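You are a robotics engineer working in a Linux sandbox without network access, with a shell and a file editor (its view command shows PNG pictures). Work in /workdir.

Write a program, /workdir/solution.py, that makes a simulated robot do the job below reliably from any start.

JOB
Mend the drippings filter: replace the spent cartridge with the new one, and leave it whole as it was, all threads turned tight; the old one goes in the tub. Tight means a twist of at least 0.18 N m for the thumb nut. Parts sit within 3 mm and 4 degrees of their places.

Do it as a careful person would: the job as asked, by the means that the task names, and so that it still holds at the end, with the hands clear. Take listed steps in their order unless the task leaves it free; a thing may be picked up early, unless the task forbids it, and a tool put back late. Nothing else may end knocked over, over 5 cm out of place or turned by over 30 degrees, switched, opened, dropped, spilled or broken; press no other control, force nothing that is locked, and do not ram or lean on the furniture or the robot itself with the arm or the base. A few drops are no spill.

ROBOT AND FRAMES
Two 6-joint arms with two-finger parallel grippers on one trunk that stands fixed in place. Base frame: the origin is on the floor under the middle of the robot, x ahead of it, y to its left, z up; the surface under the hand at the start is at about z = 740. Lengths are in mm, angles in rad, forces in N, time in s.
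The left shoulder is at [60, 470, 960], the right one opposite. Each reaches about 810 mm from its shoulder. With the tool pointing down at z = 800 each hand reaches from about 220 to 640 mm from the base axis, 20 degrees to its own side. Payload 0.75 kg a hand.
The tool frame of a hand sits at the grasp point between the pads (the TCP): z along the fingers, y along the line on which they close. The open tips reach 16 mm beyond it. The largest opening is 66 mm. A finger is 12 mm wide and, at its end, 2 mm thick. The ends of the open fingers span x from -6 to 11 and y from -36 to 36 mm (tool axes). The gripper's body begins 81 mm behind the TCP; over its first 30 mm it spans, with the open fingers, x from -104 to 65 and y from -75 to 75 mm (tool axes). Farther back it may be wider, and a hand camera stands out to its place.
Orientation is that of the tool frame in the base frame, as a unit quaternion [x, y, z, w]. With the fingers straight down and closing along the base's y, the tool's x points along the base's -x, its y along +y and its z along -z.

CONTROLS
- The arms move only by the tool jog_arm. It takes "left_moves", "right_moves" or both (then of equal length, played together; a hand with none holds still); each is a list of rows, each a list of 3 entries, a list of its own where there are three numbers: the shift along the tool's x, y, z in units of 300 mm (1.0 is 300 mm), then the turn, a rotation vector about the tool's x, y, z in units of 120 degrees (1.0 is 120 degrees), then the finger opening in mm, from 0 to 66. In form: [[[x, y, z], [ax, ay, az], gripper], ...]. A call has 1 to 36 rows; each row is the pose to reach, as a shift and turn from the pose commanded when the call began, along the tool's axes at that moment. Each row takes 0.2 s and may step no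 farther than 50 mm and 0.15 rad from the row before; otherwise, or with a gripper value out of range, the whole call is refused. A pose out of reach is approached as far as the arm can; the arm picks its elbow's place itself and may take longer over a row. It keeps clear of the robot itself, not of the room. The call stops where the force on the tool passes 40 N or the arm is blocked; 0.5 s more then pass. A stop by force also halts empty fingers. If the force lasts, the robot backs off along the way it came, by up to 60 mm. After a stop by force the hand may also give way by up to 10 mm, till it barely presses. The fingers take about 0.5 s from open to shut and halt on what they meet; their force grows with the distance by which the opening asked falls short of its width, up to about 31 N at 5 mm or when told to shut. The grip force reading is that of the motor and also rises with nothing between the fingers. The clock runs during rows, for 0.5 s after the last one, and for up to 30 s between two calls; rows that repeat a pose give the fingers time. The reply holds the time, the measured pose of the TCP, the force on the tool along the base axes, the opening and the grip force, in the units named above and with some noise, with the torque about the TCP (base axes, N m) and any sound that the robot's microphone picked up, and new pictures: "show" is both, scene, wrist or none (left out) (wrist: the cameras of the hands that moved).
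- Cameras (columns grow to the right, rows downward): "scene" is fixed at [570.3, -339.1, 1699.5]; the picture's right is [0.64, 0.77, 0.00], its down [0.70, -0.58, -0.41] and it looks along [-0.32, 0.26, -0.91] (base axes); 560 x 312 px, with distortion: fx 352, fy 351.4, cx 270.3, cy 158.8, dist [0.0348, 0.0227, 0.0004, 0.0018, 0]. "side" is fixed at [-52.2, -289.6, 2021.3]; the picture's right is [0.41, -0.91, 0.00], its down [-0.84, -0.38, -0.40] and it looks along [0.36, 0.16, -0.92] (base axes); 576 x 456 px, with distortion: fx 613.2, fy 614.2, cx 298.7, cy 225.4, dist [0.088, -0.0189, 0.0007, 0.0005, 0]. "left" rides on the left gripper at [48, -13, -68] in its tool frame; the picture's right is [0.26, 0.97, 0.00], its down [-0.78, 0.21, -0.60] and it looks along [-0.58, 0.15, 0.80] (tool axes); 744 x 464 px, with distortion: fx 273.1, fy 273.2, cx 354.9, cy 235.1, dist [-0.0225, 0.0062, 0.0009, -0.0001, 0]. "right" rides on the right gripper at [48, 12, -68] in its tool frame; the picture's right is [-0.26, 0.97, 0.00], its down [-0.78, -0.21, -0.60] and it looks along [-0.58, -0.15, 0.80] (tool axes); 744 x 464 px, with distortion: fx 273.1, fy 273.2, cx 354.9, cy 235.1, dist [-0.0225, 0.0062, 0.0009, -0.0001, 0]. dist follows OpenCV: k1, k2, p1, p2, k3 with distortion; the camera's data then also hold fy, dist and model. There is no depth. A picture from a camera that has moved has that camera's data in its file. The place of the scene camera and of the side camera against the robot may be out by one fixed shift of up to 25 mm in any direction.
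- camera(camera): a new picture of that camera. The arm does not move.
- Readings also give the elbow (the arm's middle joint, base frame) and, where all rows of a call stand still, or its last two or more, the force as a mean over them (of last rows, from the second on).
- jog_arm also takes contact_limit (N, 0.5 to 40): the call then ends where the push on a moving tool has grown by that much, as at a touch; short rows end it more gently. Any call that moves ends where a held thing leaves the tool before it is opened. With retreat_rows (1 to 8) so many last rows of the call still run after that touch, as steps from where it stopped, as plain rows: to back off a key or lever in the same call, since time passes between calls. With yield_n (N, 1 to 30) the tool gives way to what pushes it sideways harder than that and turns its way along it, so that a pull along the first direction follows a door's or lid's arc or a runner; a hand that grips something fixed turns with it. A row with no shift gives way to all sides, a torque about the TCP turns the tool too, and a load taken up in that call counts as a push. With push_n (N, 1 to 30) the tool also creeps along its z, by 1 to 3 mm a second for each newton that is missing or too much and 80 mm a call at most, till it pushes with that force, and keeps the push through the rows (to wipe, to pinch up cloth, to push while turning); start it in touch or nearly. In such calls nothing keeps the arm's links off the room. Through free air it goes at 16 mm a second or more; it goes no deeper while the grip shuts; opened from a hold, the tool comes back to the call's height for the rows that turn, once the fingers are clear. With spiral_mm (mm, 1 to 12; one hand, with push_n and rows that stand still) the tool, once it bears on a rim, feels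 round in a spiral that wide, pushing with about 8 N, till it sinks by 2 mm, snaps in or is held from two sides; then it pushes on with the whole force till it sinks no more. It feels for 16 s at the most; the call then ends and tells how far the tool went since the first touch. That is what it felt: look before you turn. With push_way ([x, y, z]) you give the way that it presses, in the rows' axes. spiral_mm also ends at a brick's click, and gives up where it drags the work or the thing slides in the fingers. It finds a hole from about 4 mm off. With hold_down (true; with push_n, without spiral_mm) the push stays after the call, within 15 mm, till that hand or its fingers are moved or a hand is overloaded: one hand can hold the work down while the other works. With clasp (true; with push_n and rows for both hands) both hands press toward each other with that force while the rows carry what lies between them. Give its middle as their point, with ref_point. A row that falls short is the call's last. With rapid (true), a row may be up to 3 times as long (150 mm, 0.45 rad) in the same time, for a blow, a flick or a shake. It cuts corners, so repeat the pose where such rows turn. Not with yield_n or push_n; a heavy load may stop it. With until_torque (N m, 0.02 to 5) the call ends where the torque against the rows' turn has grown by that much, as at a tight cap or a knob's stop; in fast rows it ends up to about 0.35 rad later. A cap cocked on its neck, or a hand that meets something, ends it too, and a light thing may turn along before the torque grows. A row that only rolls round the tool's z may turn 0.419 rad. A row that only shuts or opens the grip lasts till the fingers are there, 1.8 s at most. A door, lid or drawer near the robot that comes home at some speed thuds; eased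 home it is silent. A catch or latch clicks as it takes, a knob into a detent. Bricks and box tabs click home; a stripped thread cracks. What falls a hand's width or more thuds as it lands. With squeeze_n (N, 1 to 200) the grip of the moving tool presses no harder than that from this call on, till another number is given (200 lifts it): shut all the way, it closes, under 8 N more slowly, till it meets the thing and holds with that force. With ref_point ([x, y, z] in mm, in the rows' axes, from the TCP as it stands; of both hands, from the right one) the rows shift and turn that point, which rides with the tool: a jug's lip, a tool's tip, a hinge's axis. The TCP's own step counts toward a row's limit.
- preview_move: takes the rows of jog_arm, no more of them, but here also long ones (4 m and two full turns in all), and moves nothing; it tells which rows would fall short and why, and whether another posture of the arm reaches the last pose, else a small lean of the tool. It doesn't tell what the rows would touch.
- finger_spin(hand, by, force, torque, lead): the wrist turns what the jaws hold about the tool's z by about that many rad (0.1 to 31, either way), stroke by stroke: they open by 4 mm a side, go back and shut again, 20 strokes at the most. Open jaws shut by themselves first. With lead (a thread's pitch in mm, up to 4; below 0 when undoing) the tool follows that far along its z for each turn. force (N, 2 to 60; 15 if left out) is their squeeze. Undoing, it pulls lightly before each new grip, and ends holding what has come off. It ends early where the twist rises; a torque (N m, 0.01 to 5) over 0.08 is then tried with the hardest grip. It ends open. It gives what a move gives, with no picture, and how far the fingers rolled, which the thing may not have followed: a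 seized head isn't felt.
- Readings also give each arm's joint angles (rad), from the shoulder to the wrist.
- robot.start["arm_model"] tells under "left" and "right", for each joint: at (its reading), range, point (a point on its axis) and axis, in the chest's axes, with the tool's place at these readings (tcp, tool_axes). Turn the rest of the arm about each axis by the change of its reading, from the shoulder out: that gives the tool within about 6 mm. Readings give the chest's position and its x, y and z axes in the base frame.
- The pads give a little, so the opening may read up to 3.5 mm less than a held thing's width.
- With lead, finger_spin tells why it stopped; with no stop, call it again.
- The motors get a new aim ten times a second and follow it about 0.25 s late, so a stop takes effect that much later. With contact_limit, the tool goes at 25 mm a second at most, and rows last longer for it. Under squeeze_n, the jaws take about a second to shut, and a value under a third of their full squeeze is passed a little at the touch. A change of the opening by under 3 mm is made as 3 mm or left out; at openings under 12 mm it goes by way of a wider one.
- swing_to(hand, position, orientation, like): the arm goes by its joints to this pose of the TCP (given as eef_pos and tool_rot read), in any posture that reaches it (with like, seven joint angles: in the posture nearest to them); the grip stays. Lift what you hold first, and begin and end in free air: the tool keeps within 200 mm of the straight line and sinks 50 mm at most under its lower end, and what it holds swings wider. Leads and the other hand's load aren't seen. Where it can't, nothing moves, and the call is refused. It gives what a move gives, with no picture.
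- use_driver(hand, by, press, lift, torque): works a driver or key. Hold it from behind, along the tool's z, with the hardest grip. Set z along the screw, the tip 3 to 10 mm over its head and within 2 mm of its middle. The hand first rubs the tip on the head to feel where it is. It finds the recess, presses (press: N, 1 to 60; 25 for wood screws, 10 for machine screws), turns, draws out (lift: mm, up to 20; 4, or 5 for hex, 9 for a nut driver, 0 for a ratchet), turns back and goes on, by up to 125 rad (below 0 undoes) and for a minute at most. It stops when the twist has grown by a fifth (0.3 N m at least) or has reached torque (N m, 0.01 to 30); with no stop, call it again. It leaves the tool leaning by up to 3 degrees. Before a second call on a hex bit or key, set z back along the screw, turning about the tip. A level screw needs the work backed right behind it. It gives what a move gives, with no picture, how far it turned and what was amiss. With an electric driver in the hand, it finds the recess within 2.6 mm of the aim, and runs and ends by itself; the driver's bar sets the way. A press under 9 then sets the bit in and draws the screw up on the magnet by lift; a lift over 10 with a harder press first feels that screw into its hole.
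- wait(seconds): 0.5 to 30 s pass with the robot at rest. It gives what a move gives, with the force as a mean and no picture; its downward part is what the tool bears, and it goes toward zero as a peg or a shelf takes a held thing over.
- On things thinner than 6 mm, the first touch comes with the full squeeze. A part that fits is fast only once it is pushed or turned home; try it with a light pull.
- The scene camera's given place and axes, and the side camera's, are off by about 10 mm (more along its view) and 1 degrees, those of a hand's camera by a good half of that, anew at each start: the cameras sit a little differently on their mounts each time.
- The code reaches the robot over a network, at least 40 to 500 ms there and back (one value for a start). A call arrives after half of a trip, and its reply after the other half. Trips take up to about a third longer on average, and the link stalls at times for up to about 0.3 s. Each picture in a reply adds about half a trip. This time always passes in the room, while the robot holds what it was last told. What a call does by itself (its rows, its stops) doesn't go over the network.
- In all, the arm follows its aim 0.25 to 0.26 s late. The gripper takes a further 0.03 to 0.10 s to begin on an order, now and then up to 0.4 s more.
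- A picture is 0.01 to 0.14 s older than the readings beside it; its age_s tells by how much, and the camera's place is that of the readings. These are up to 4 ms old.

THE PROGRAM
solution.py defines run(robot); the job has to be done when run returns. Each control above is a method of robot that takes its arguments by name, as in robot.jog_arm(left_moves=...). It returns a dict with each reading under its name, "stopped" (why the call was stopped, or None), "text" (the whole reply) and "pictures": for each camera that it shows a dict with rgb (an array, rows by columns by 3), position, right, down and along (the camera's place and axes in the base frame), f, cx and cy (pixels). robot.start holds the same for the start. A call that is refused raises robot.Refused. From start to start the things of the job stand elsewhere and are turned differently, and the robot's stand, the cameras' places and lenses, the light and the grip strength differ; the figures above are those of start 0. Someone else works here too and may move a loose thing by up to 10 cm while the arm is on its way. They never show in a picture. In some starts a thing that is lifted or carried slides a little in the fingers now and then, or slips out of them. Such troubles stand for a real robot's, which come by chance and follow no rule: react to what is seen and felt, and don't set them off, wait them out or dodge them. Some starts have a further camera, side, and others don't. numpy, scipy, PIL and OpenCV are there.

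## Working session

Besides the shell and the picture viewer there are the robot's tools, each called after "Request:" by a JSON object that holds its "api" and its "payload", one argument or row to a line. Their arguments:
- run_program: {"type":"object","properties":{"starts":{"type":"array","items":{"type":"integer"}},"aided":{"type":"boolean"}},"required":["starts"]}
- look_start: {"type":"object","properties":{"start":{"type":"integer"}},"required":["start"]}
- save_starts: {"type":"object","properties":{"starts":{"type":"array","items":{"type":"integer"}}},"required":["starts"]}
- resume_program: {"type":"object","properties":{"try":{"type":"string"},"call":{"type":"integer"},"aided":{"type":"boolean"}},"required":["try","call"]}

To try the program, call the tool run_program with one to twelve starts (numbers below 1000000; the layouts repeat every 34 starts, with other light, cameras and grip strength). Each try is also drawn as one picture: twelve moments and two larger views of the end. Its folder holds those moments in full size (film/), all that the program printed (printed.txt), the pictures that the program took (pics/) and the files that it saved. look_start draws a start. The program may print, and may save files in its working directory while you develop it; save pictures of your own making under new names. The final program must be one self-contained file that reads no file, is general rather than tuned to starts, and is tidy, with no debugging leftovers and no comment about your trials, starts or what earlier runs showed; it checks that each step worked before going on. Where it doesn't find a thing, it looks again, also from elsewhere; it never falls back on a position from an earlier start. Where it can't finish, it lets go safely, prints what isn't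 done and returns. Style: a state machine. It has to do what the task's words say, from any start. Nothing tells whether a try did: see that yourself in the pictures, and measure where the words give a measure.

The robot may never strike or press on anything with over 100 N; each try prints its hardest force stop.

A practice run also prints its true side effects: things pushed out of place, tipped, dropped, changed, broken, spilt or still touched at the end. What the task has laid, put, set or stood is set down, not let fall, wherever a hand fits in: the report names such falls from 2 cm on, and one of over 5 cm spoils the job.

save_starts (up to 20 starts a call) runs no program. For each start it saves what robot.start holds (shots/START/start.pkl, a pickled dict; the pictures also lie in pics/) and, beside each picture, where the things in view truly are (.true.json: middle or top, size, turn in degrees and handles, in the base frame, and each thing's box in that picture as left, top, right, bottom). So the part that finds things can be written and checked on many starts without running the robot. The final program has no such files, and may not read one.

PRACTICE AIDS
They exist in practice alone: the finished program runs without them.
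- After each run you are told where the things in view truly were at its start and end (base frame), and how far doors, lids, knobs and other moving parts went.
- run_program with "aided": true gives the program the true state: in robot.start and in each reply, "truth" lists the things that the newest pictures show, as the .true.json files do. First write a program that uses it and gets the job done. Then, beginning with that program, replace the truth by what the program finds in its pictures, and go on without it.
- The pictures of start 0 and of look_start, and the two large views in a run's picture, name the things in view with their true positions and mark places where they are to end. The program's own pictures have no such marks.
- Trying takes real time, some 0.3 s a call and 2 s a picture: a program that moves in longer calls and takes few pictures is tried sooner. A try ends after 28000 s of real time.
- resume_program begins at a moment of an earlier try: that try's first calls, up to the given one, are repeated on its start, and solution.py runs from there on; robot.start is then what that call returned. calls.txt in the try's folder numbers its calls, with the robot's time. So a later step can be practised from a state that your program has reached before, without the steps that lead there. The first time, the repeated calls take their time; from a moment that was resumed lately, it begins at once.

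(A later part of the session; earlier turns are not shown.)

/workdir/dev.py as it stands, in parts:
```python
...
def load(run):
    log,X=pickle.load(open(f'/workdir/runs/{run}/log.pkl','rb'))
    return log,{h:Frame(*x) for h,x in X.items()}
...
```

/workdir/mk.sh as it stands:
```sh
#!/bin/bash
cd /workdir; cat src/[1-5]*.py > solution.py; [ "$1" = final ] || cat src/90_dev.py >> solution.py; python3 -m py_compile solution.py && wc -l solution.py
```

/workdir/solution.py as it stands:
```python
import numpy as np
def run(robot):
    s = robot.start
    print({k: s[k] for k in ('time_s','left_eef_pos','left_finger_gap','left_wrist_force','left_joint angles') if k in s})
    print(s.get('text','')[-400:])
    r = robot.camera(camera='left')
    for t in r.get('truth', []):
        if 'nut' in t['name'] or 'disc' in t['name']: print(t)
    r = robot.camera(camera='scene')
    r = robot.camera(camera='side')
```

Request:
{"api": "resume_program", "payload": {
  "try": "053_start137",
  "call": 164,
  "aided": true
}}

```text
start 137: the program ran to its end; ended at 301 s after 3 calls; force stops 0; side effects: ff nut is still touched; picture: runs/055_start137/film.png
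truly, at the start (base frame, mm): drippings crock middle [489.0, 89.0, 816.0], turned -152.0 degrees; new cartridge middle [317.0, -32.0, 757.0], turned -129.0 degrees; hopper sleeve middle [489.0, 89.0, 875.0], turned -152.0 degrees; strainer basket middle [489.0, 89.0, 918.0], turned -152.0 degrees; filter lid middle [489.0, 89.0, 945.0], turned -152.0 degrees; scrap top [467.0, -313.0, 744.0], turned -110.0 degrees; tub middle [467.0, -313.0, 760.0], turned -110.0 degrees
truly, at the end (base frame, mm): drippings crock middle [488.0, 89.0, 816.0], turned -152.0 degrees; red seal disc middle [489.0, 89.0, 831.0], turned -152.0 degrees; new cartridge middle [317.0, -32.0, 757.0], turned -129.0 degrees; clamp disc middle [489.0, 89.0, 874.0], turned -152.0 degrees; hopper sleeve middle [393.0, 239.0, 795.0], turned 154.0 degrees; strainer basket middle [652.0, 449.0, 754.0], turned -112.0 degrees; filter lid middle [541.0, 317.0, 759.0], turned -129.0 degrees; thumb nut middle [491.0, 87.0, 903.0], turned 70.0 degrees; spent cartridge middle [489.0, 89.0, 851.0], turned -152.0 degrees; scrap top [467.0, -313.0, 744.0], turned -110.0 degrees; drippings filter leaflet middle [734.0, 40.0, 873.0], turned -79.0 degrees; tub middle [467.0, -313.0, 760.0], turned -110.0 degrees
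truly, parts that move: green box right lid wing turns from 90 (shut) to 0 (open) degrees: 0 at the start, 0 to 0 on the way, 0 at the end; green box right inner wall turns from 90 (shut) to 0 (open) degrees: 0 at the start, 0 to 0 on the way, 0 at the end; green box right back ear turns from 90 (shut) to 0 (open) degrees: 0 at the start, 0 to 0 on the way, 0 at the end
{'time_s': 300.5, 'left_eef_pos': [491.2, 87.7, 909.5], 'left_finger_gap': 26.9, 'left_wrist_force': [-14.2, 12.7, -3.8], 'left_joint angles': [0.735, 0.932, 0.0, 0.578, -0.028, 1.628, 2.599]}
, 0.001, 0.003]
right_wrist_force: [-0.5, 0.5, -0.1]
right_ft_torque: [0.05, 0.0, -0.01]
right_finger_gap: 65.9
right_grasp_force: 0.1
right_joint angles: [0.45, -0.525, 0.0, 1.96, 0.0, 1.702, 0.188]
right_elbow: [-29.0, -513.0, 1249.0]
left joints allow a turn about the tool's z of: [5.585, -0.349]
chest position: [-0.1, -0.1, 959.8]
chest axes: [[1.0, 0.0, 0.0], [0.0, 1.0, 0.0], [0.0, 0.0, 1.0]]
{'name': 'red seal disc', 'centre': [489.0, 89.0, 831.0], 'size': [57.0, 55.0, 6.0], 'yaw': -152.0, 'tilt': 0, 'foot_top_z': [828.0, 834.0]}
{'name': 'clamp disc', 'centre': [489.0, 89.0, 874.0], 'size': [57.0, 55.0, 12.0], 'yaw': -152.0, 'tilt': 0, 'foot_top_z': [868.0, 880.0]}
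{'name': 'thumb nut', 'centre': [491.0, 87.0, 904.0], 'size': [28.0, 28.0, 15.0], 'yaw': 70.0, 'tilt': 1, 'foot_top_z': [896.0, 911.0]}
```

Request:
{"api": "resume_program", "payload": {
  "try": "053_start137",
  "call": 163,
  "aided": true
}}

```text
start 137: the program ran to its end; ended at 300 s after 3 calls; force stops 0; side effects: ff nut is still touched; picture: runs/056_start137/film.png
truly, at the start (base frame, mm): drippings crock middle [489.0, 89.0, 816.0], turned -152.0 degrees; new cartridge middle [317.0, -32.0, 757.0], turned -129.0 degrees; hopper sleeve middle [489.0, 89.0, 875.0], turned -152.0 degrees; strainer basket middle [489.0, 89.0, 918.0], turned -152.0 degrees; filter lid middle [489.0, 89.0, 945.0], turned -152.0 degrees; scrap top [467.0, -313.0, 744.0], turned -110.0 degrees; tub middle [467.0, -313.0, 760.0], turned -110.0 degrees
truly, at the end (base frame, mm): drippings crock middle [488.0, 89.0, 816.0], turned -152.0 degrees; red seal disc middle [489.0, 89.0, 831.0], turned -152.0 degrees; new cartridge middle [317.0, -32.0, 757.0], turned -129.0 degrees; clamp disc middle [489.0, 89.0, 874.0], turned -152.0 degrees; hopper sleeve middle [393.0, 239.0, 795.0], turned 154.0 degrees; strainer basket middle [652.0, 449.0, 754.0], turned -112.0 degrees; filter lid middle [541.0, 317.0, 759.0], turned -129.0 degrees; thumb nut middle [488.0, 88.0, 893.0], turned 70.0 degrees; spent cartridge middle [489.0, 89.0, 851.0], turned -152.0 degrees; scrap top [467.0, -313.0, 744.0], turned -110.0 degrees; drippings filter leaflet middle [734.0, 40.0, 873.0], turned -79.0 degrees; tub middle [467.0, -313.0, 760.0], turned -110.0 degrees
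truly, parts that move: green box right lid wing turns from 90 (shut) to 0 (open) degrees: 0 at the start, 0 to 0 on the way, 0 at the end; green box right inner wall turns from 90 (shut) to 0 (open) degrees: 0 at the start, 0 to 0 on the way, 0 at the end; green box right back ear turns from 90 (shut) to 0 (open) degrees: 0 at the start, 0 to 0 on the way, 0 at the end
{'time_s': 299.1, 'left_eef_pos': [489.4, 89.0, 900.4], 'left_finger_gap': 26.9, 'left_wrist_force': [12.1, -10.9, 16.2], 'left_joint angles': [0.737, 0.93, 0.0, 0.613, -0.028, 1.607, 2.595]}
2, -0.3]
right_mean force: [0.31, 0.16, 0.05]
right_ft_torque: [-0.01, 0.05, 0.0]
right_finger_gap: 65.9
right_grasp_force: 0.1
right_joint angles: [0.45, -0.525, 0.0, 1.96, 0.0, 1.702, 0.188]
right_elbow: [-29.1, -513.3, 1249.0]
left joints allow a turn about the tool's z of: [5.585, -0.349]
chest position: [-0.3, -0.1, 959.8]
chest axes: [[1.0, 0.0, 0.0002], [0.0, 1.0, 0.0], [-0.0002, 0.0, 1.0]]
{'name': 'red seal disc', 'centre': [489.0, 89.0, 831.0], 'size': [57.0, 55.0, 6.0], 'yaw': -152.0, 'tilt': 0, 'foot_top_z': [828.0, 834.0]}
{'name': 'clamp disc', 'centre': [489.0, 89.0, 874.0], 'size': [57.0, 55.0, 12.0], 'yaw': -152.0, 'tilt': 0, 'foot_top_z': [868.0, 880.0]}
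{'name': 'thumb nut', 'centre': [488.0, 88.0, 893.0], 'size': [28.0, 28.0, 15.0], 'yaw': 69.0, 'tilt': 0, 'foot_top_z': [886.0, 901.0]}
```

```bash
cd /workdir && for f in 167 176 185 195; do python3 -c "
import json;d=json.load(open('runs/053_start137/pics/${f}_left.json'));print($f,{k:d[k] for k in d if k in ('position','along','age_s')})"; done; grep -n -A40 "== UNSCREW" runs/052_start125/log.txt | cut -c1-200 | head -90
```

```text
167 {'position': [516.2, 46.6, 965.3], 'along': [-0.3112, 0.5154, -0.7985], 'age_s': 0.019}
176 {'position': [516.2, 46.2, 967.3], 'along': [-0.3115, 0.5107, -0.8013], 'age_s': 0.025}
185 {'position': [516.7, 46.3, 969.1], 'along': [-0.3181, 0.5127, -0.7975], 'age_s': 0.047}
195 {'position': [515.3, 45.2, 967.4], 'along': [-0.303, 0.5304, -0.7918], 'age_s': 0.018}
206:== UNSCREW thumb nut rise -1.1
207-93 l 2 squeeze_n=200 t 208.7 [324.8  46.4 910.9] [-0.3  0.1] F [-3  6  0] Tz 0.0 roll -0.00 gap 41.6  
208-94 l 7 t 211.0 [325.7  47.8 910.4] [-0.3  0.5] F [-5  7 -1] Tz 0.02 roll -2.59 gap 41.6  
209-95 l 1 t 212.2 [324.3  48.5 910.5] [-0.7  0.7] F [ 4 -6  1] Tz -0.04 roll -2.59 gap 41.6  
210-96 l 3 t 213.7 [322.7  48.  900.6] [-0.  -0.2] F [ 10 -15  -1] Tz -0.02 roll -2.59 gap 41.6  
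211-97 l 1 t 214.9 [322.7  49.2 899.5] [0.  0.2] F [-4  6  0] Tz -0.02 roll -2.58 gap 41.6  
212-98 l 1 t 216.1 [322.9  49.9 897. ] [-0.1  0.6] F [-4  5  3] Tz -0.01 roll -2.58 gap 41.6  
213-99 l 2 squeeze_n=200 t 217.6 [322.2  49.1 896.9] [-0.1  0.4] F [-3  4  3] Tz 0.03 roll -2.58 gap 26.8  
214-100 l 2 t 219.0 [322.4  49.  896.8] [-0.   0.4] F [  7 -10  16] Tz 0.03 roll -2.58 gap 26.8  
215-101 l 6 t 221.2 [322.4  48.6 896.9] [0.  0.2] F [ 2 -4 12] Tz -0.07 roll -2.00 gap 26.8  
216-102 l 12 t 224.6 [323.3  49.6 897.2] [0.  0.3] F [ 5 -7 16] Tz -0.04 roll 2.58 gap 26.8  
217-103 l 1 show=wrist t 225.7 [323.2  49.6 897.2] [0.  0.3] F [-2  4  8] Tz -0.05 roll 2.59 gap 26.8  
218-      truth thumb nut [318.0, 49.0, 888.0] 162.0 0
219-    fit see_filter share 0.68/312 [322.7  48.8 828.4] [-0.1  0.3] moved [-0.1 -0.6 -0.2] 
220-104 l 1 t 227.4 [323.2  49.6 897. ] [0.  0.3] F [ 3 -6  1] Tz -0.04 roll 2.60 gap 26.8  
221-105 l 2 squeeze_n=200 t 229.4 [323.5  49.7 897.1] [0.1 0.4] F [ 2 -3  1] Tz 0.0 roll 2.60 gap 41.6  
222-106 l 13 t 232.9 [323.5  49.1 897.5] [0.1 0.2] F [ 0 -2 -1] Tz -0.02 roll -2.59 gap 41.6  
223-107 l 2 squeeze_n=200 t 234.5 [323.2  48.6 897.5] [0.2 0.2] F [-2  2  0] Tz -0.02 roll -2.60 gap 26.8  
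224-108 l 2 t 235.8 [323.4  48.7 897.6] [0.3 0.1] F [  6 -12  16] Tz -0.01 roll -2.60 gap 26.8  
225-109 l 7 t 238.3 [323.5  48.9 897.5] [0.3 0.1] F [-1 -1 11] Tz -0.04 roll -2.00 gap 26.8  
226-110 l 12 t 241.6 [323.1  48.7 897.9] [0.3 0.2] F [ 0 -2 11] Tz -0.05 roll 2.58 gap 26.4  
227-111 l 1 show=wrist t 242.8 [323.1  48.7 897.8] [0.2 0.1] F [ 0  0 11] Tz -0.07 roll 2.59 gap 26.4  
228-      truth thumb nut [318.0, 49.0, 889.0] 101.0 0
229-    fit see_filter share 0.69/313 [322.5  49.1 828.2] [-0.1  0.3] moved [-0.2  0.3 -0.2] 
230-112 l 1 t 244.4 [323.   48.6 897.8] [0.2 0.1] F [-4  6 -1] Tz -0.09 roll 2.59 gap 26.4  
231-113 l 2 squeeze_n=200 t 246.3 [323.4  48.8 897.9] [0.3 0.2] F [ 2 -3  1] Tz 0.02 roll 2.59 gap 41.6  
232-114 l 13 t 249.9 [323.   48.4 898.4] [0.1 0.1] F [ 0  0 -2] Tz -0.06 roll -2.59 gap 41.6  
233-115 l 2 squeeze_n=200 t 251.7 [323.9  48.3 898.6] [ 0.2 -0.1] F [ 1 -3  1] Tz 0.01 roll -2.60 gap 26.8  
234-116 l 2 t 253.0 [324.1  48.5 898.6] [ 0.4 -0.1] F [  7 -10  17] Tz -0.02 roll -2.60 gap 26.8  
235-117 l 7 t 255.3 [324.4  48.8 898.5] [ 0.4 -0.1] F [ 1  0 11] Tz -0.07 roll -2.01 gap 26.4  
236-118 l 12 t 258.7 [323.   47.9 899. ] [ 0.4 -0.3] F [ 1 -3 12] Tz -0.03 roll 2.59 gap 26.8  
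237-119 l 1 show=wrist t 259.8 [323.   47.9 899. ] [ 0.4 -0.3] F [ 2 -3 12] Tz -0.06 roll 2.59 gap 26.8  
238-      truth thumb nut [318.0, 49.0, 890.0] 40.0 0
239-    fit see_filter share 0.65/316 [322.6  49.  828.4] [-0.1  0.3] moved [ 0.1 -0.2  0.1] 
240-120 l 1 t 261.4 [322.9  47.8 898.9] [ 0.3 -0.3] F [-4  5 -6] Tz -0.11 roll 2.59 gap 26.8  
241-121 l 2 squeeze_n=200 t 263.4 [322.6  48.4 899.2] [ 0.2 -0.1] F [-6  8 -2] Tz 0.01 roll 2.59 gap 41.6  
242-122 l 13 t 267.0 [323.8  47.5 899.1] [ 0.6 -0.4] F [ 2 -2 -1] Tz 0.03 roll -2.58 gap 41.6  
243-123 l 1 t 268.1 [322.2  48.8 900.6] [ 0.2 -0.2] F [ 5 -6 -4] Tz -0.03 roll -2.59 gap 41.6  
244-124 l 2 squeeze_n=200 t 269.7 [322.4  49.2 902. ] [ 0.3 -0.1] F [ 0 -1 -6] Tz 0.01 roll -2.58 gap 27.2  
245-125 l 2 t 271.0 [322.6  49.4 902.1] [ 0.4 -0.1] F [  6 -10  15] Tz 0.0 roll -2.58 gap 27.2  
246-126 l 13 t 274.6 [323.1  49.5 902.3] [ 0.5 -0.2] F [ 2 -4 15] Tz -0.03 roll 2.59 gap 27.2  
```

```bash
cd /workdir && cp tmp/final_a.py solution.py && cat > tmp/relaxstat.py <<'E'
import glob,re,numpy as np,sys
rows=[]
pat=re.compile(r'^(\d+) ([lr]) (\d+) (.*?)t ([\d.]+) \[([^\]]*)\] \[([^\]]*)\] F \[([^\]]*)\] Tz (\S+) roll (\S+) gap (\S+)')
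for f in sorted(glob.glob('runs/0[3-9]*/log.txt')):
    if int(f[5:8])<int(sys.argv[1]): continue
    L=[];st=''
    for l in open(f):
        if l.startswith('== ') and l[3:6].isupper(): st=' '.join(l.split()[1:4])
        m=pat.match(l)
        if m: L.append((int(m[1]),m[2],int(m[3]),m[4],np.array(m[6].split(),float),np.array(m[8].split(),float),float(m[11]),st))
    for a,b,c in zip(L,L[1:],L[2:]):
        if b[2]==1 and b[3]=='' and 'squeeze' in c[3] and c[6]>b[6]+5 and a[1]==b[1]==c[1] and b[7].split()[0] in('UNSCREW','TIGHTEN','RELEASE'):
            rows.append((f,b[0],b[7],b[4]-a[4],c[4]-b[4],a[5],b[5]))
print(len(rows))
for key in ('UNSCREW','TIGHTEN','RELEASE'):
    d=np.array([r[3] for r in rows if r[2].startswith(key)])
    print(key,len(d),'dz pct',np.percentile(d[:,2],[1,50,90,99,100]).round(1),'dxy',np.percentile(np.hypot(*d[:,:2].T),[50,90,99,100]).round(1))
for r in sorted(rows,key=lambda r:-np.linalg.norm(r[3]))[:25]: print(r[0][5:-8],r[1],r[2],r[3].round(1),r[4].round(1),r[5],r[6])
E
python3 tmp/relaxstat.py 30
```

```text
Traceback (most recent call last):
  File "/workdir/tmp/relaxstat.py", line 12, in <module>
    if b[2]==1 and b[3]=='' and 'squeeze' in c[3] and c[6]>b[6]+5 and a[1]==b[1]==c[1] and b[7].split()[0] in('UNSCREW','TIGHTEN','RELEASE'):
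                                                                                           ~~~~~~~~~~~~^^^
IndexError: list index out of range
```

```bash
cd /workdir && sed -i "s/st=''/st='-'/" tmp/relaxstat.py && python3 tmp/relaxstat.py 30; ls runs | cut -c1-3 | uniq -c | tail -40 | tr '\n' ' '
```

```text
2383
UNSCREW 743 dz pct [-0.3  0.   0.3  1.4  3.7] dxy [0.2 0.4 0.6 0.9]
TIGHTEN 668 dz pct [-0.3  0.   0.2  0.4  0.6] dxy [0.1 0.3 0.5 1.1]
RELEASE 972 dz pct [-0.4  0.1  0.4  1.4  4.4] dxy [0.2 0.5 1.  1.4]
043_start123 308 RELEASE clamp disc [0.  0.  4.4] [ 1.4 -1.1  2.6] [ 15. -17.   3.] [-17.  18.  -5.]
040_start101 295 RELEASE thumb nut [ 0.4 -0.3  3.9] [ 0.1 -0.1  1.1] [ 16. -23.   6.] [-12.  18.  -5.]
043_start124 258 RELEASE new cartridge [-0.5  0.4  3.8] [0.8 0.6 0.5] [ 5.  6. 12.] [-1. -1.  2.]
039_start35 184 UNSCREW thumb nut [ 0.5 -0.7  3.7] [-0.1  0.1  0.9] [10. -9. 14.] [ 7. -8.  3.]
040_start102 161 UNSCREW thumb nut [ 0.5 -0.4  3.2] [ 0.  -0.5  0.8] [-1.  1. 10.] [-8. 12. -4.]
040_start102 266 RELEASE new cartridge [-0.1  0.2  3.2] [1.6 1.4 0.5] [ 2.  2. 14.] [-12. -17.  -3.]
039_start32 169 UNSCREW thumb nut [-0.1 -0.8  2.4] [ 0.  -0.4  0.3] [ 8. -8. 16.] [-7.  9. -4.]
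036_start63 173 UNSCREW thumb nut [ 0.3 -0.8  1.9] [ 0.2  0.1 -1.5] [ 2. -3. 12.] [-5.  5.  6.]
052_start131 178 UNSCREW thumb nut [-0.2 -0.3  2. ] [ 0.1 -0.6  0.2] [ 0. -1. 12.] [-2.  3. -1.]
033_start33 22 RELEASE clamp disc [-0.8  0.8 -1.6] [ 0.9 -0.9  1.2] [ 1.  0. 18.] [-6.  8.  0.]
039_start35 165 UNSCREW thumb nut [ 0.  -0.2  1.9] [0.3 0.2 0.5] [-3.  3.  8.] [-10.   9.  -4.]
040_start102 179 UNSCREW thumb nut [-0.1  0.   1.9] [0.4 0.  0.4] [-1. -1. 12.] [-8. 10. -4.]
031_start22 265 RELEASE new cartridge [-0.6  0.5  1.7] [0.3 0.2 1.1] [ 1.  3. 12.] [-14. -22.  -3.]
052_start136 475 RELEASE strainer basket [-0.2  0.1  1.7] [ 1.  -0.5  3.4] [-2.  1. -2.] [ 2. -4.  0.]
031_start15 465 RELEASE strainer basket [ 0.  -0.1  1.7] [-0.2  0.2  0.1] [-2.  4. -4.] [-7.  8. -5.]
036_start30 278 RELEASE new cartridge [1.2 0.7 0.9] [-0.4  0.  -0.8] [-17.  -7.  10.] [ 3.  1. -1.]
031_start24 48 RELEASE filter lid [0.1 0.3 1.6] [1.7 0.6 0.6] [-4. -2. 15.] [-11.  -4.  -2.]
036_start63 157 UNSCREW thumb nut [ 0.2 -0.6  1.5] [ 0.  -0.3  1.2] [ 10. -12.  18.] [-6.  7. -3.]
039_start38 65 RELEASE strainer basket [0.3 0.3 1.5] [ 0.8  0.1 -0.6] [-2. -1. 14.] [-4. -1.  0.]
036_start68 266 RELEASE new cartridge [ 0.  -0.1  1.5] [0.9 1.2 0.3] [ 2.  3. 15.] [-10. -15.  -3.]
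052_start136 256 RELEASE new cartridge [ 0.1 -0.2  1.4] [0.7 0.9 2. ] [ 3.  4. 13.] [-11. -16.  -4.]
034_start23 502 RELEASE filter lid [0.4 1.  0.9] [ 0.4  0.3 -0.1] [ 7. -9. -5.] [ 1. -4. -2.]
036_start28 498 RELEASE strainer basket [ 0.  -0.1  1.4] [ 0.  -0.1  0.1] [  9. -11.  -3.] [ 2. -2.  0.]
040_start112 249 RELEASE new cartridge [0.7 1.1 0.5] [-0.6 -0.2 -0.3] [-6. -8. 10.] [ 0. -2. -2.]
034_start16 68 RELEASE strainer basket [-0.7 -1.2  0.1] [ 0.2 -0.5  0.1] [ 0.  0. 10.] [-2.  1. -1.]
      1 017       1 018       1 019       6 020       3 021      12 022       3 023       3 024       4 025       8 026       1 027       1 028       6 029       1 030      10 031       1 032       1 033      10 034       1 035      10 036       1 037       1 038      12 039      12 040       1 041       1 042      12 043       1 044       1 045       1 046       1 047       1 048       1 049       1 050       1 051      12 052      12 053       1 054       1 055       1 056 
```

```bash
cd /workdir && ./mk.sh && cat lg.sh
```

```text
2058 solution.py
#!/bin/bash
# lg.sh RUN FROM TO : log lines from call FROM to call TO
awk -v a=${2:-0} -v b=${3:-99999} '/^[0-9]/{n=$1} n>=a&&n<=b' /workdir/runs/$1/log.txt | sed -E 's/ +/ /g; s/\[ /[/g; s/ \]/]/g; s/show=wrist/PIC/; s/squeeze_n=/sq/; s/ share//; s/truth/T/; s/ None//g; s/head pan.*//' | grep -v -E "T (tub|scrap|kit|label|drippings filter|green|red)" | cut -c1-${4:-170}
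```

Request:
{"api": "run_program", "payload": {
  "starts": [137],
  "aided": true
}}

```text
start 137: the program ran to its end; ended at 890 s after 525 calls; force stops 0; side effects: none; picture: runs/057_start137/film.png
truly, at the start (base frame, mm): drippings crock middle [489.0, 89.0, 816.0], turned -152.0 degrees; new cartridge middle [317.0, -32.0, 757.0], turned -129.0 degrees; hopper sleeve middle [489.0, 89.0, 875.0], turned -152.0 degrees; strainer basket middle [489.0, 89.0, 918.0], turned -152.0 degrees; filter lid middle [489.0, 89.0, 945.0], turned -152.0 degrees; scrap top [467.0, -313.0, 744.0], turned -110.0 degrees; tub middle [467.0, -313.0, 760.0], turned -110.0 degrees
truly, at the end (base frame, mm): drippings crock middle [487.0, 89.0, 816.0], turned -153.0 degrees; new cartridge middle [488.0, 89.0, 851.0], turned -108.0 degrees; hopper sleeve middle [487.0, 90.0, 875.0], turned -156.0 degrees; strainer basket middle [487.0, 89.0, 918.0], turned 150.0 degrees; filter lid middle [487.0, 90.0, 945.0], turned -137.0 degrees; spent cartridge middle [470.0, -316.0, 761.0], turned -104.0 degrees; scrap top [473.0, -313.0, 744.0], turned -109.0 degrees; tub middle [473.0, -313.0, 760.0], turned -109.0 degrees
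truly, parts that move: green box right back ear turns from 90 (shut) to 0 (open) degrees: 0 at the start, 0 to 0 on the way, 0 at the end
setback at call 452 APPROACH the strainer basket isn't where it was
The new cartridge is in, the filter is whole and tight, and the spent one is in the tub.
```

View /workdir/runs/053_start142/film.png

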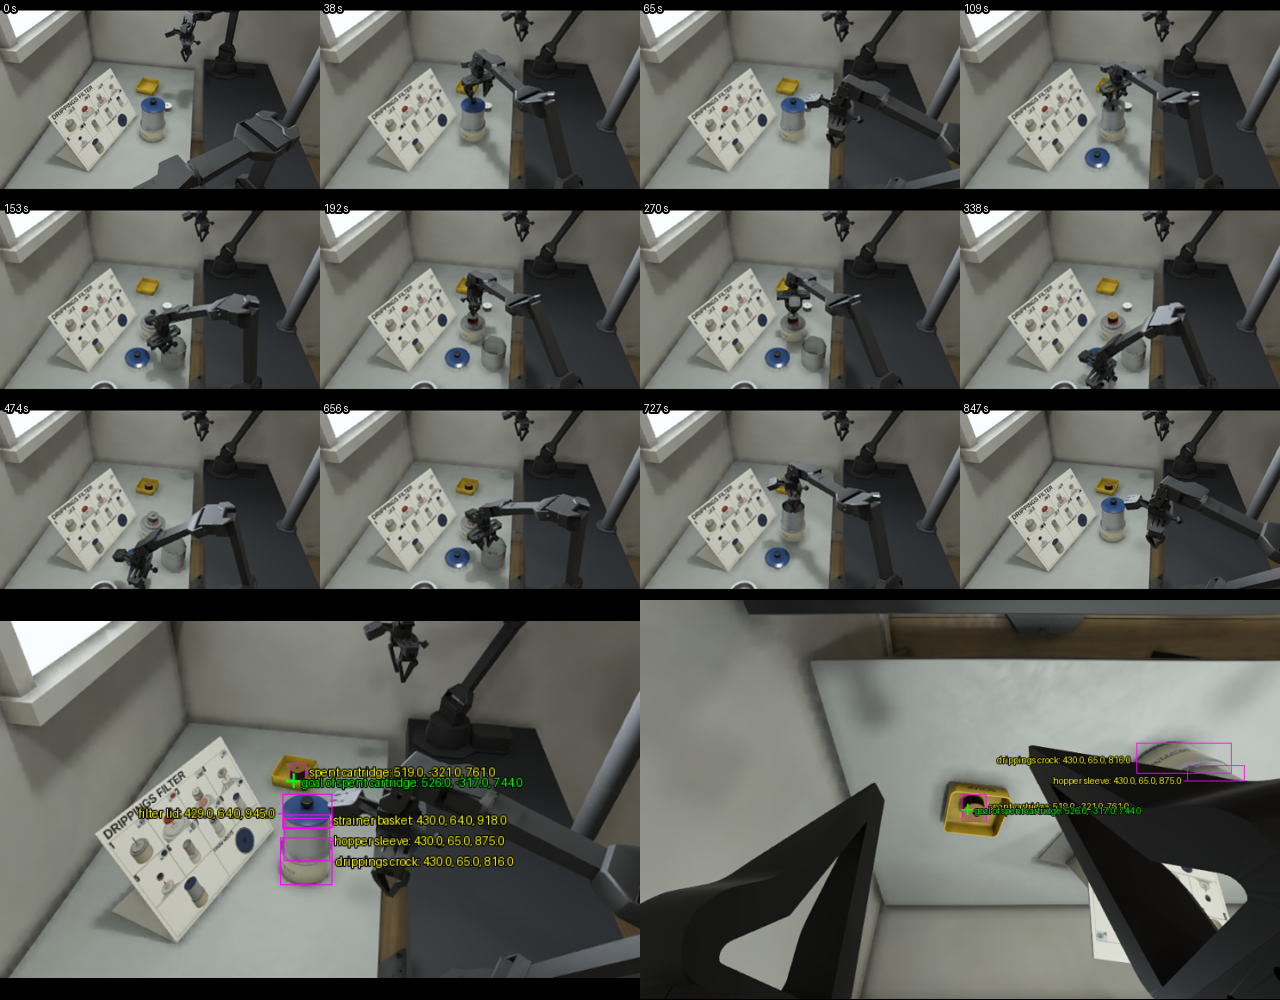

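```bash
cd /workdir && awk '/== UNSCREW/{f=1} /== GRASP thumb/{f=0} f' runs/057_start137/log.txt | sed -E 's/ +/ /g; s/\[ /[/g; s/ \]/]/g; s/show=wrist/PIC/; s/squeeze_n=/sq/; s/ share//; s/truth/T/; s/ None//g' | cut -c1-130 | head -130
```

```text
== UNSCREW thumb nut rise 0.4
92 l 2 sq200 t 188.1 [485.4 81.1 913.] [-0.5 0.2] F [-17 15 -4] Tz 0.0 roll 0.00 gap 41.7 
93 l 7 t 190.2 [485.9 80. 912.3] [-0.3 0.2] F [-6 6 0] Tz -0.01 roll -2.59 gap 41.7 
94 l 1 t 191.2 [483.7 82.5 912.1] [-0.9 1.] F [0 0 -2] Tz -0.01 roll -2.59 gap 41.7 
95 l 3 t 192.5 [484.5 83.5 899.] [0. 0.1] F [20 -17 0] Tz 0.0 roll -2.59 gap 41.7 
96 l 1 t 193.4 [483.8 83.1 898.1] [-0.1 -0.2] F [-7 5 -4] Tz 0.01 roll -2.60 gap 41.7 
97 l 2 sq200 t 194.7 [483.6 82.7 898.3] [-0.2 -0.3] F [-13 11 -3] Tz -0.01 roll -2.60 gap 26.9 
98 l 2 t 195.8 [483.7 82.9 898.] [0.3 -0.7] F [15 -14 16] Tz 0.0 roll -2.60 gap 26.9 
99 l 6 t 197.7 [483.8 82.6 898.1] [-0.2 -0.4] F [-12 10 7] Tz -0.09 roll -2.01 gap 26.9 
100 l 12 t 200.9 [483.9 83. 898.3] [0. -0.5] F [-6 5 7] Tz -0.05 roll 2.59 gap 26.9 
101 l 1 PIC t 201.9 [483.8 83. 898.3] [0. -0.4] F [-9 9 6] Tz -0.06 roll 2.60 gap 26.5 
 T thumb nut [489.0, 89.0, 888.0] 148.0 0
 fit see_filter 0.78/315 [483.6 82.6 827.1] [0. 0.2] moved [0. -0.4 0.2] 
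102 l 1 t 203.2 [483.6 82.8 898.3] [0. -0.4] F [-12 11 -3] Tz -0.04 roll 2.60 gap 26.5 
103 l 2 sq200 t 204.9 [483.5 82.8 898.4] [-0. -0.3] F [-11 10 -3] Tz -0.01 roll 2.60 gap 41.7 
104 l 13 t 208.2 [483.6 83.4 895.3] [-0.1 -0.3] F [7 -6 1] Tz 0.02 roll -2.59 gap 41.7 
105 l 1 t 209.1 [483.7 82.4 898.9] [-0. -0.8] F [6 -5 -3] Tz -0.02 roll -2.59 gap 41.7 
106 l 2 sq200 t 210.4 [483.2 83.1 900.6] [-0.1 -0.6] F [-16 14 -9] Tz -0.02 roll -2.59 gap 26.5 
107 l 2 t 211.5 [484.3 82.9 900.1] [0.2 -0.9] F [9 -9 14] Tz 0.01 roll -2.59 gap 26.9 
108 l 6 t 213.4 [484.4 83.1 900.2] [0.2 -0.9] F [5 -4 13] Tz -0.08 roll -2.01 gap 26.5 
109 l 12 t 216.5 [483.9 82.8 900.2] [0.3 -0.9] F [-3 3 9] Tz -0.03 roll 2.58 gap 26.5 
110 l 1 PIC t 217.5 [484. 82.8 900.2] [0.3 -0.9] F [-2 2 9] Tz -0.05 roll 2.59 gap 26.5 
 T clamp disc [489.0, 90.0, 874.0] -152.0 0
 T thumb nut [489.0, 89.0, 889.0] 88.0 0
 fit see_filter 0.79/320 [483.7 82.7 827.] [-0.1 0.2] moved [0.1 0. -0.2] 
111 l 1 t 218.7 [483.9 82.7 900.2] [0.3 -0.9] F [6 -4 -1] Tz -0.06 roll 2.60 gap 26.5 
112 l 2 sq200 t 220.0 [483.6 81.9 899.7] [0.2 -1.2] F [8 -8 1] Tz -0.03 roll 2.60 gap 41.7 
113 l 13 t 223.3 [484.6 82.1 902.7] [0.3 -1.3] F [8 -8 2] Tz 0.05 roll -2.59 gap 41.7 
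114 l 1 t 224.2 [484.2 83.1 900.5] [0.2 -1.] F [2 -3 6] Tz 0.07 roll -2.60 gap 41.7 
115 l 2 sq200 t 225.5 [483.8 83.3 899.] [-0.1 -1.] F [-14 13 0] Tz -0.02 roll -2.60 gap 26.9 
116 l 2 t 226.9 [483.8 83.6 898.8] [0.4 -1.5] F [-1 0 5] Tz -0.08 roll -2.60 gap 26.9 
117 l 13 t 230.2 [484. 83.4 898.5] [0.1 -1.1] F [-9 8 8] Tz -0.01 roll 2.59 gap 26.5 
118 l 1 PIC t 231.1 [484. 83.3 898.5] [-0. -1.1] F [-11 9 6] Tz -0.07 roll 2.59 gap 26.5 
 T red seal disc [489.0, 90.0, 831.0] -152.0 0
 T thumb nut [489.0, 90.0, 890.0] 29.0 0
 T spent cartridge [489.0, 90.0, 851.0] -152.0 0
 fit see_filter 0.78/319 [483.6 82.9 827.] [-0. 0.2] moved [-0.1 0.3 0.] 
119 l 1 t 232.3 [483.9 83.1 898.3] [0. -1.1] F [0 0 -2] Tz -0.08 roll 2.60 gap 26.5 
120 l 2 sq200 t 234.0 [483.5 83.3 897.7] [-0.2 -1.2] F [11 -12 2] Tz 0.02 roll 2.60 gap 41.7 
121 l 13 t 237.4 [484.1 83.4 896.7] [-0.1 -1.3] F [-1 0 -2] Tz 0.01 roll -2.59 gap 41.7 
122 l 1 t 238.4 [484.2 82.9 901.5] [-0.1 -1.4] F [12 -11 -1] Tz 0.02 roll -2.59 gap 41.7 
123 l 1 t 239.3 [483.5 82.9 902.8] [0.7 -0.7] F [0 1 -1] Tz -0.03 roll -2.58 gap 41.7 
124 l 1 t 240.2 [483.8 83.2 898.8] [0.5 -0.4] F [-16 14 -3] Tz 0.03 roll -2.58 gap 41.7 
125 l 2 sq200 t 241.5 [484. 83. 898.4] [0.5 -0.4] F [3 -2 5] Tz 0.01 roll -2.58 gap 26.9 
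126 l 2 t 242.6 [484.2 83.1 898.3] [0.7 -0.6] F [3 -3 12] Tz -0.01 roll -2.58 gap 26.9 
127 l 13 t 245.9 [483.8 82.9 898.1] [0.6 -0.5] F [3 -3 11] Tz -0.02 roll 2.58 gap 26.5 
128 l 1 PIC t 246.8 [483.8 82.9 898.1] [0.6 -0.5] F [4 -5 13] Tz -0.07 roll 2.59 gap 26.5 
 T drippings crock [489.0, 90.0, 816.0] -152.0 0
 T thumb nut [489.0, 90.0, 891.0] -32.0 0
 fit see_filter 0.79/318 [483.5 82.8 826.9] [-0. 0.2] moved [-0.1 -0.1 -0.1] 
129 l 1 t 248.1 [483.7 82.7 898.1] [0.6 -0.5] F [0 -1 -2] Tz -0.06 roll 2.59 gap 26.5 
130 l 2 sq200 t 249.2 [483.3 82.3 898.] [0.5 -0.7] F [11 -10 2] Tz -0.04 roll 2.60 gap 41.7 
131 l 13 t 252.6 [483.5 82.9 895.4] [0.6 -0.6] F [10 -8 0] Tz 0.05 roll -2.59 gap 41.7 
132 l 1 t 253.5 [482.9 83.3 895.9] [0.4 -0.4] F [6 -7 -2] Tz -0.02 roll -2.59 gap 41.7 
133 l 1 t 254.5 [483.2 83.2 900.5] [0.7 -0.7] F [15 -14 -1] Tz -0.02 roll -2.59 gap 41.7 
134 l 2 sq200 t 255.8 [483.4 83. 903.6] [1.1 -0.9] F [15 -14 0] Tz 0.0 roll -2.59 gap 26.9 
135 l 2 t 257.0 [483.6 83.3 903.5] [1.1 -1.] F [10 -10 18] Tz 0.02 roll -2.59 gap 26.9 
136 l 13 t 260.3 [483.4 83.3 902.9] [1. -0.9] F [-3 4 8] Tz -0.05 roll 2.59 gap 26.5 
137 l 1 PIC t 261.2 [483.5 83.3 902.9] [1.1 -0.8] F [-3 3 8] Tz -0.05 roll 2.60 gap 26.5 
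 T thumb nut [489.0, 90.0, 892.0] -91.0 0
 fit see_filter 0.80/325 [483.2 83.1 826.6] [-0.1 0.2] moved [-0.3 0.3 -0.3] 
138 l 1 t 262.4 [483.4 83. 902.9] [1.1 -0.9] F [4 -4 0] Tz -0.04 roll 2.60 gap 26.5 
139 l 2 sq200 t 264.1 [483.3 83.1 903.4] [1.1 -0.8] F [-12 10 -3] Tz -0.01 roll 2.60 gap 41.7 
140 l 13 t 267.4 [483.5 83.7 901.2] [1. -0.8] F [12 -12 0] Tz -0.02 roll -2.59 gap 41.7 
141 l 2 sq200 t 268.7 [483.1 83.4 901.4] [1.1 -0.7] F [-7 8 -3] Tz -0.02 roll -2.60 gap 26.5 
142 l 2 t 269.9 [483.5 83.4 901.1] [1.4 -1.1] F [2 -2 9] Tz -0.05 roll -2.60 gap 26.5 
143 l 13 t 273.2 [483.6 83.2 900.9] [1.2 -0.6] F [-2 3 9] Tz -0.02 roll 2.59 gap 26.5 
144 l 1 PIC t 274.1 [483.6 83.2 900.9] [1.1 -0.7] F [-5 4 8] Tz -0.06 roll 2.60 gap 26.5 
 T thumb nut [489.0, 90.0, 892.0] -151.0 0
 fit see_filter 0.79/321 [483.5 82.9 826.8] [-0.1 0.2] moved [0.3 -0.2 0.2] 
145 l 1 t 275.3 [483.5 83.1 900.9] [1.1 -0.6] F [-18 15 -5] Tz -0.09 roll 2.60 gap 26.5 
146 l 2 sq200 t 276.6 [483. 82.5 901.5] [1. -0.7] F [-6 6 -4] Tz 0.03 roll 2.60 gap 41.7 
147 l 13 t 279.9 [483.3 83.8 899.1] [0.9 -0.6] F [-1 1 -3] Tz 0.0 roll -2.59 gap 41.7 
148 l 1 t 280.8 [483.5 82.6 904.9] [1.4 -1.3] F [16 -15 1] Tz -0.04 roll -2.59 gap 41.7 
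149 l 1 t 281.9 [482.7 83.7 901.5] [1.1 -0.9] F [-7 8 0] Tz -0.06 roll -2.59 gap 41.7 
150 l 1 t 282.8 [484.1 83. 901.1] [1.5 -1.1] F [12 -11 1] Tz 0.0 roll -2.59 gap 41.7 
151 l 2 sq200 t 284.1 [484.3 83. 900.1] [1.4 -1.2] F [7 -7 1] Tz 0.01 roll -2.59 gap 26.5 
152 l 2 t 285.2 [484.4 83.3 899.9] [1.6 -1.2] F [1 -1 13] Tz 0.01 roll -2.59 gap 26.5 
153 l 13 t 288.5 [483.7 82.8 899.7] [1.6 -1.3] F [7 -6 12] Tz -0.03 roll 2.59 gap 26.5 
154 l 1 PIC t 289.5 [483.7 82.8 899.7] [1.6 -1.3] F [5 -4 10] Tz -0.08 roll 2.59 gap 26.5 
 T thumb nut [489.0, 90.0, 893.0] 149.0 0
 fit see_filter 0.79/324 [483.4 83.1 826.8] [-0. 0.2] moved [-0. 0.2 0.] 
155 l 1 t 290.7 [483.7 82.7 899.6] [1.6 -1.3] F [6 -6 0] Tz -0.03 roll 2.59 gap 26.5 
156 l 2 sq200 t 292.0 [483.4 83.2 899.8] [1.6 -1.1] F [0 -2 -2] Tz -0.04 roll 2.60 gap 41.7 
157 l 13 t 295.3 [484.9 83.1 899.8] [1.7 -1.5] F [11 -10 1] Tz 0.02 roll -2.58 gap 41.7 
158 l 3 t 296.6 [483.3 83.1 904.2] [0.3 0.] F [-16 15 -3] Tz -0.04 roll -2.60 gap 41.7 
159 l 2 sq200 t 297.9 [483.5 83.3 904.1] [0.3 0.] F [1 -1 5] Tz 0.03 roll -2.60 gap 26.9 
160 l 2 t 299.0 [483.5 83.4 904.] [0.3 -0.] F [13 -11 16] Tz -0.03 roll -2.60 gap 26.9 
161 l 13 t 302.3 [483.8 83.7 904.] [0.3 0.2] F [12 -10 17] Tz -0.02 roll 2.59 gap 26.5 
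162 l 1 PIC t 303.2 [483.8 83.7 904.1] [0.3 0.2] F [10 -9 16] Tz -0.02 roll 2.59 gap 26.5 
 T drippings crock [488.0, 90.0, 816.0] -152.0 0
 T red seal disc [488.0, 90.0, 831.0] -152.0 0
 T thumb nut [489.0, 90.0, 893.0] 88.0 0
 T spent cartridge [488.0, 90.0, 851.0] -152.0 0
 fit see_filter 0.78/316 [483.4 83. 826.9] [-0.1 0.2] moved [-0.1 -0. 0.1] 
163 l 1 t 304.4 [483.8 83.5 904.2] [0.3 0.1] F [1 -1 0] Tz -0.05 roll 2.60 gap 26.5 
164 l 2 sq200 t 305.7 [483.9 83.5 904.4] [0.4 0.2] F [2 -2 -2] Tz -0.04 roll 2.60 gap 41.7 
165 l 13 t 309.0 [484.7 83.2 905.6] [0.5 -0.1] F [12 -11 2] Tz 0.03 roll -2.59 gap 41.7 
166 l 1 t 309.9 [483. 83. 905.1] [-0. -0.2] F [-8 7 -3] Tz -0.01 roll -2.59 gap 41.7 
167 l 2 sq200 t 311.2 [483. 83. 905.] [0. -0.2] F [15 -13 7] Tz 0.04 roll -2.59 gap 26.9 
168 l 2 t 312.4 [483.1 83.1 904.8] [0.1 -0.3] F [11 -12 18] Tz 0.03 roll -2.59 gap 26.9 
169 l 13 t 315.6 [483.8 84.3 904.8] [0.2 -0.2] F [3 -1 13] Tz -0.05 roll 2.59 gap 26.9 
170 l 1 PIC t 316.6 [483.8 84.2 904.7] [0.2 -0.2] F [-5 5 9] Tz -0.04 roll 2.60 gap 26.9 
 T thumb nut [489.0, 89.0, 893.0] 28.0 0
 fit see_filter 0.79/315 [483.5 83.3 827.] [-0.1 0.2] moved [0.1 0.2 0.1] 
171 l 1 t 317.8 [483.3 84.6 904.9] [0.2 -0.2] F [-8 7 -4] Tz -0.04 roll 2.60 gap 26.9 
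172 l 2 sq200 t 319.1 [483.3 84.8 905.2] [0.2 -0.1] F [-4 4 -4] Tz -0.02 roll 2.60 gap 48.0 
173 l 7 t 321.2 [484. 83.4 907.2] [0.5 -0.5] F [-2 2 0] Tz -0.03 roll 0.01 gap 48.0 
174 l 3 t 322.5 [485.3 82.7 927.4] [2.2 -1.9] F [11 -10 -2] Tz 0.01 roll 0.00 gap 48.0 
== APPROACH thumb nut left 0 w27 yaw -42 -9 TABLE [440. 408. 739.] rise 6.2
175 l 4 t 324.0 [485.4 81.7 945.] [3.4 -3.3] F [-17 15 -5] Tz -0.02 roll -0.00 gap 48.0 
176 l 1 PIC t 324.9 [485.4 81.7 945.1] [3.4 -3.3] F [-15 14 -4] Tz 0.04 roll -0.00 gap 48.0 
 T thumb nut [488.0, 90.0, 893.0] 28.0 0
 fit see_filter 0.75/312 [483. 83.8 826.3] [0.1 -0.2] moved [-0.4 0.5 -0.7] 
 fit see 0.75/99 [482.8 83.9 885.3] [0.5 -0.3] moved [-0.3 0.4 0.8] 
177 l 4 t 327.2 [485.4 82. 920.3] [-0.4 0.3] F [-16 15 -4] Tz 0.0 roll -0.00 gap 48.0 
178 l 1 PIC t 328.1 [485.6 81.7 920.3] [-0.4 0.3] F [-16 15 -3] Tz -0.02 roll -0.00 gap 48.0 
 fit see_filter 0.73/320 [483.3 83.9 826.4] [0.2 -0.1] moved [0.2 0.1 0.1] 
 fit see 0.72/113 [483. 83.9 885.2] [0.8 -0.4] moved [-0.5 0.1 -0.2] 
```

```bash
cd /workdir && grep -H "SETBACK" runs/0[2-9]*/log.txt | grep -v "isn't where it was" | sed 's/runs\///; s/\/log.txt:== SETBACK//' | cut -c1-140 | tail -70; ls -d runs/0[2-9]*/ | wc -l
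```

```text
026_start4 the hopper sleeve doesn't sit true
026_start6 the fingers missed the thumb nut
026_start6 the fingers missed the thumb nut
026_start6 the thumb nut doesn't come tight
026_start8 stopped in row 3 (right hand): the force on the tool passed its limit at 40 N (the readings are from after the stop); the command
026_start8 the thumb nut doesn't come tight
026_start9 the hopper sleeve doesn't sit true
029_start1 stopped in row 10 (left hand): the held thing left the tool; the commanded pose is now the measured one
029_start1 the clamp disc is out of reach
029_start1 the clamp disc is out of reach
029_start9 stopped in row 5 (left hand): the held thing left the tool; the commanded pose is now the measured one
029_start9 the clamp disc is out of reach
029_start9 the fingers missed the clamp disc
029_start9 the fingers missed the clamp disc
029_start9 the fingers missed the clamp disc
029_start9 the fingers missed the clamp disc
029_start9 the fingers missed the clamp disc
029_start9 the fingers missed the clamp disc
031_start14 stopped in row 7 (right hand): the held thing left the tool; the commanded pose is now the measured one
031_start19 the thumb nut is out of reach
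031_start19 the thumb nut is out of reach
031_start19 the thumb nut is out of reach
031_start19 the thumb nut is out of reach
031_start19 the thumb nut is out of reach
031_start19 the thumb nut is out of reach
033_start33 the clamp disc doesn't sit true
033_start33 the thumb nut doesn't sit true
034_start23 the filter lid doesn't sit true
034_start25 stopped in row 6 (left hand): the held thing left the tool; the commanded pose is now the measured one
034_start29 the fingers missed the new cartridge
034_start29 the fingers missed the new cartridge
034_start29 the fingers missed the new cartridge
034_start29 the fingers missed the new cartridge
034_start29 the fingers missed the new cartridge
034_start29 the fingers missed the new cartridge
034_start30 the clamp disc doesn't go on
036_start16 stopped in row 4 (left hand): the held thing left the tool; the commanded pose is now the measured one
036_start30 the new cartridge doesn't go on
036_start30 the hopper sleeve doesn't sit true
036_start39 the clamp disc wasn't found
036_start39 the clamp disc wasn't found
036_start39 the clamp disc wasn't found
036_start39 the clamp disc wasn't found
036_start39 the clamp disc wasn't found
036_start39 the clamp disc wasn't found
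036_start46 stopped in row 6 (left hand): the held thing left the tool; the commanded pose is now the measured one
039_start44 the new cartridge doesn't go on
043_start114 the fingers missed the thumb nut
043_start115 stopped in row 6 (left hand): the held thing left the tool; the commanded pose is now the measured one
043_start118 stopped in row 3 (left hand): the force on the tool passed its limit at 40 N (the readings are from after the stop); the comman
043_start123 stopped in row 7 (left hand): the held thing left the tool; the commanded pose is now the measured one
043_start123 the hopper sleeve wasn't found
043_start123 the hopper sleeve wasn't found
043_start123 the hopper sleeve wasn't found
043_start123 the hopper sleeve wasn't found
045_start116 the new cartridge is out of reach
046_start116 the new cartridge is out of reach
047_start116 the new cartridge is out of reach
048_start113 the fingers missed the hopper sleeve
048_start113 the fingers missed the hopper sleeve
048_start113 stopped in row 4 (left hand): the held thing left the tool; the commanded pose is now the measured one
048_start113 the hopper sleeve is out of reach
048_start113 the hopper sleeve is out of reach
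048_start113 the hopper sleeve is out of reach
048_start113 the hopper sleeve is out of reach
048_start113 the hopper sleeve is out of reach
048_start113 the hopper sleeve is out of reach
049_start116 the new cartridge is out of reach
052_start132 stopped in row 5 (left hand): the held thing left the tool; the commanded pose is now the measured one
052_start132 stopped in row 5 (left hand): the held thing left the tool; the commanded pose is now the measured one
157
```

```bash
cd /workdir && cat ed.py; cat tmp/x_lie.py; cat fin.py | head -40; cat tight.py | head -40
```

```text
def sub(f,*pairs):
    f='/workdir/src/'+f; s=open(f).read()
    for a,b in zip(pairs[::2],pairs[1::2]):
        assert s.count(a)==1,(f,a,s.count(a)); s=s.replace(a,b)
    open(f,'w').write(s)
def block(f,start,end,new):
    f='/workdir/src/'+f; s=open(f).read(); assert s.count(start)==1,(start,s.count(start)); i=s.index(start); j=s.index(end,i+1)
    open(f,'w').write(s[:i]+new+s[j:])
def lay(J, g, part, leans, seed):
    w = J.world; rng = np.random.default_rng(seed)
    grip = RIGHTING[part]; lean = abs(grip.leans[0]); home = w.places[part]
    best = []
    for arm in J.arms:
        c0, yaw0 = [v[0] for v in w.site(part, grip, arm, lean, Where.TABLE, home.p[None])]
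        for _ in range(500):
            c = np.array([rng.uniform(300, 560), rng.uniform(-380, 380), w.table + part.radius]); a = turn(UP * rng.uniform(0, 6.28))[:, 0]
            if w.room(c[None] - 20 * UP, (part,))[0] < part.radius + 45: continue
            w.places[part] = Axis(c - a * part.height / 2, a)
            cost, yaw = w.pick(part, grip, arm, lean)
            other = min(w.pick(part, grip, b, l)[0] for b in J.arms for l in leans)
            best.append((c0 + cost + other, arm, yaw0, yaw, c))
        w.places[part] = home
    cost, arm, yaw0, yaw, c = min(best, key=lambda b: b[0])
    g.say('== exp', part.name, cost, arm.name, yaw0, yaw, c)
    if not np.isfinite(cost): return
    J.move = Move(part, grip, arm, lean, yaw0, Where.TABLE, home.p, yaw0)
    J.use(arm); arm.opening = grip.opening
    J.travel(J.grasping(w.place(part).raised(HOVER), yaw0))
    J.see(part, arm.look(), (20, 12))
    J.grasp()
    a = turn(UP * math.radians(yaw))[:, 0]
    tool = grip.taking(Axis(c - a * part.height / 2, a), yaw, lean, arm.side)
    J.travel(tool.shifted(30 * UP))
    J.go(tool.shifted(2 * UP), step=10)
    arm.relax(); arm.grip(grip.opening)
    w.places[part] = arm.tool @ J.held
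    J.held = None
    J.go(arm.reachable(tool.shifted(35 * a)), step=10)
    J.rise(60)
    w.lose(part); w.dropped.add(part)
    RIGHTING[part] = replace(grip, leans=leans)
    state = State.CHOOSE
    keep = Job.next_step
    Job.next_step = lambda self: (part, Where.TABLE)
    while state is not State.DONE and not (state is State.CHOOSE and w.where[part] is Where.TABLE and not w.lies(part)):
        state = J.step(state)
    Job.next_step = keep
    RIGHTING[part] = grip

def EXPERIMENT(J, g):
    lay(J, g, NEW, (50,), 1)
    lay(J, g, NEW, (-40,), 2)
    lay(J, g, SLEEVE, (-50,), 3)
import sys,re,numpy as np
A=[]
for r in sys.argv[1:]:
    T={};arm={}
    txt=open(r+'/log.txt').read()
    if '== FINISH' not in txt: continue
    for l in txt.split('\n'):
        m=re.match(r'\s+truth (.*?) \[([-\d.]+), ([-\d.]+), ([-\d.]+)\]',l)
        if m: T[m.group(1)]=np.array([float(m.group(i)) for i in(2,3)])
        m=re.match(r'== APPROACH (\w+ \w+) (\w+) (\d+) .*yaw \S+ (\S+) FILTER',l)
        if m: arm[m.group(1)]=m.group(2)[0]+m.group(3)+'@'+m.group(4)
    c=T['drippings crock']; N=('hopper sleeve','strainer basket','filter lid')
    print(r[5:],*['%s %s'%(arm[n],(T[n]-c).astype(int)) for n in N],'| %.1f'%max(np.linalg.norm(T[n]-c) for n in N))
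import pickle,sys,glob,re
import numpy as np
for run in sys.argv[1:]:
    log,_=pickle.load(open(run+'/log2.pkl','rb'))
    lines=open(run+'/log.txt').read().split('\n')
    st={};cur='';n=0
    for l in lines:
        m=re.match(r'(\d+) ',l)
        if m: n=int(m.group(1)); st[n]=cur
        elif l.startswith('== ') and l.split()[1].isupper() and l.split()[1]!='SETBACK': cur=l.split()[1][:3]
    out=[];y0=None;tot=0;roll=0
    for i,(name,h,r,arms) in enumerate(log):
        T={t['name']:t for t in r.get('truth',[]) if 'centre' in t} if r['pictures'] else {}
        if st.get(i+1)!='TIG': continue
        kw=arms[h][6]; rows=kw[h+'_moves']
        if len(rows)>=4 and rows[-3]==rows[-1] and 'until_torque' not in kw and rows[-1][1][2]: out.append('%d'%round(100*r[h+'_ft_torque'][2])); g=r[h+'_grasp_force']; F=r[h+'_wrist_force'][2]
        elif r['stopped']: out.append('STOP')
        if 'thumb nut' in T and 'drippings crock' in T:
            c=T['drippings crock']; out.append('(%d|%d,%d,%d)'%((T['thumb nut']['yaw']-c['yaw']+540)%360-180,*c['centre'][:2],c['yaw']))
    if 'STOP' in out: print(run[5:],'grip %.0f Fz %.0f'%(g,F),out[0],' '.join(out[max(0,out.index('STOP')-1):]))
    elif out: print(run[5:],'NOSTOP',' '.join(out))
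```

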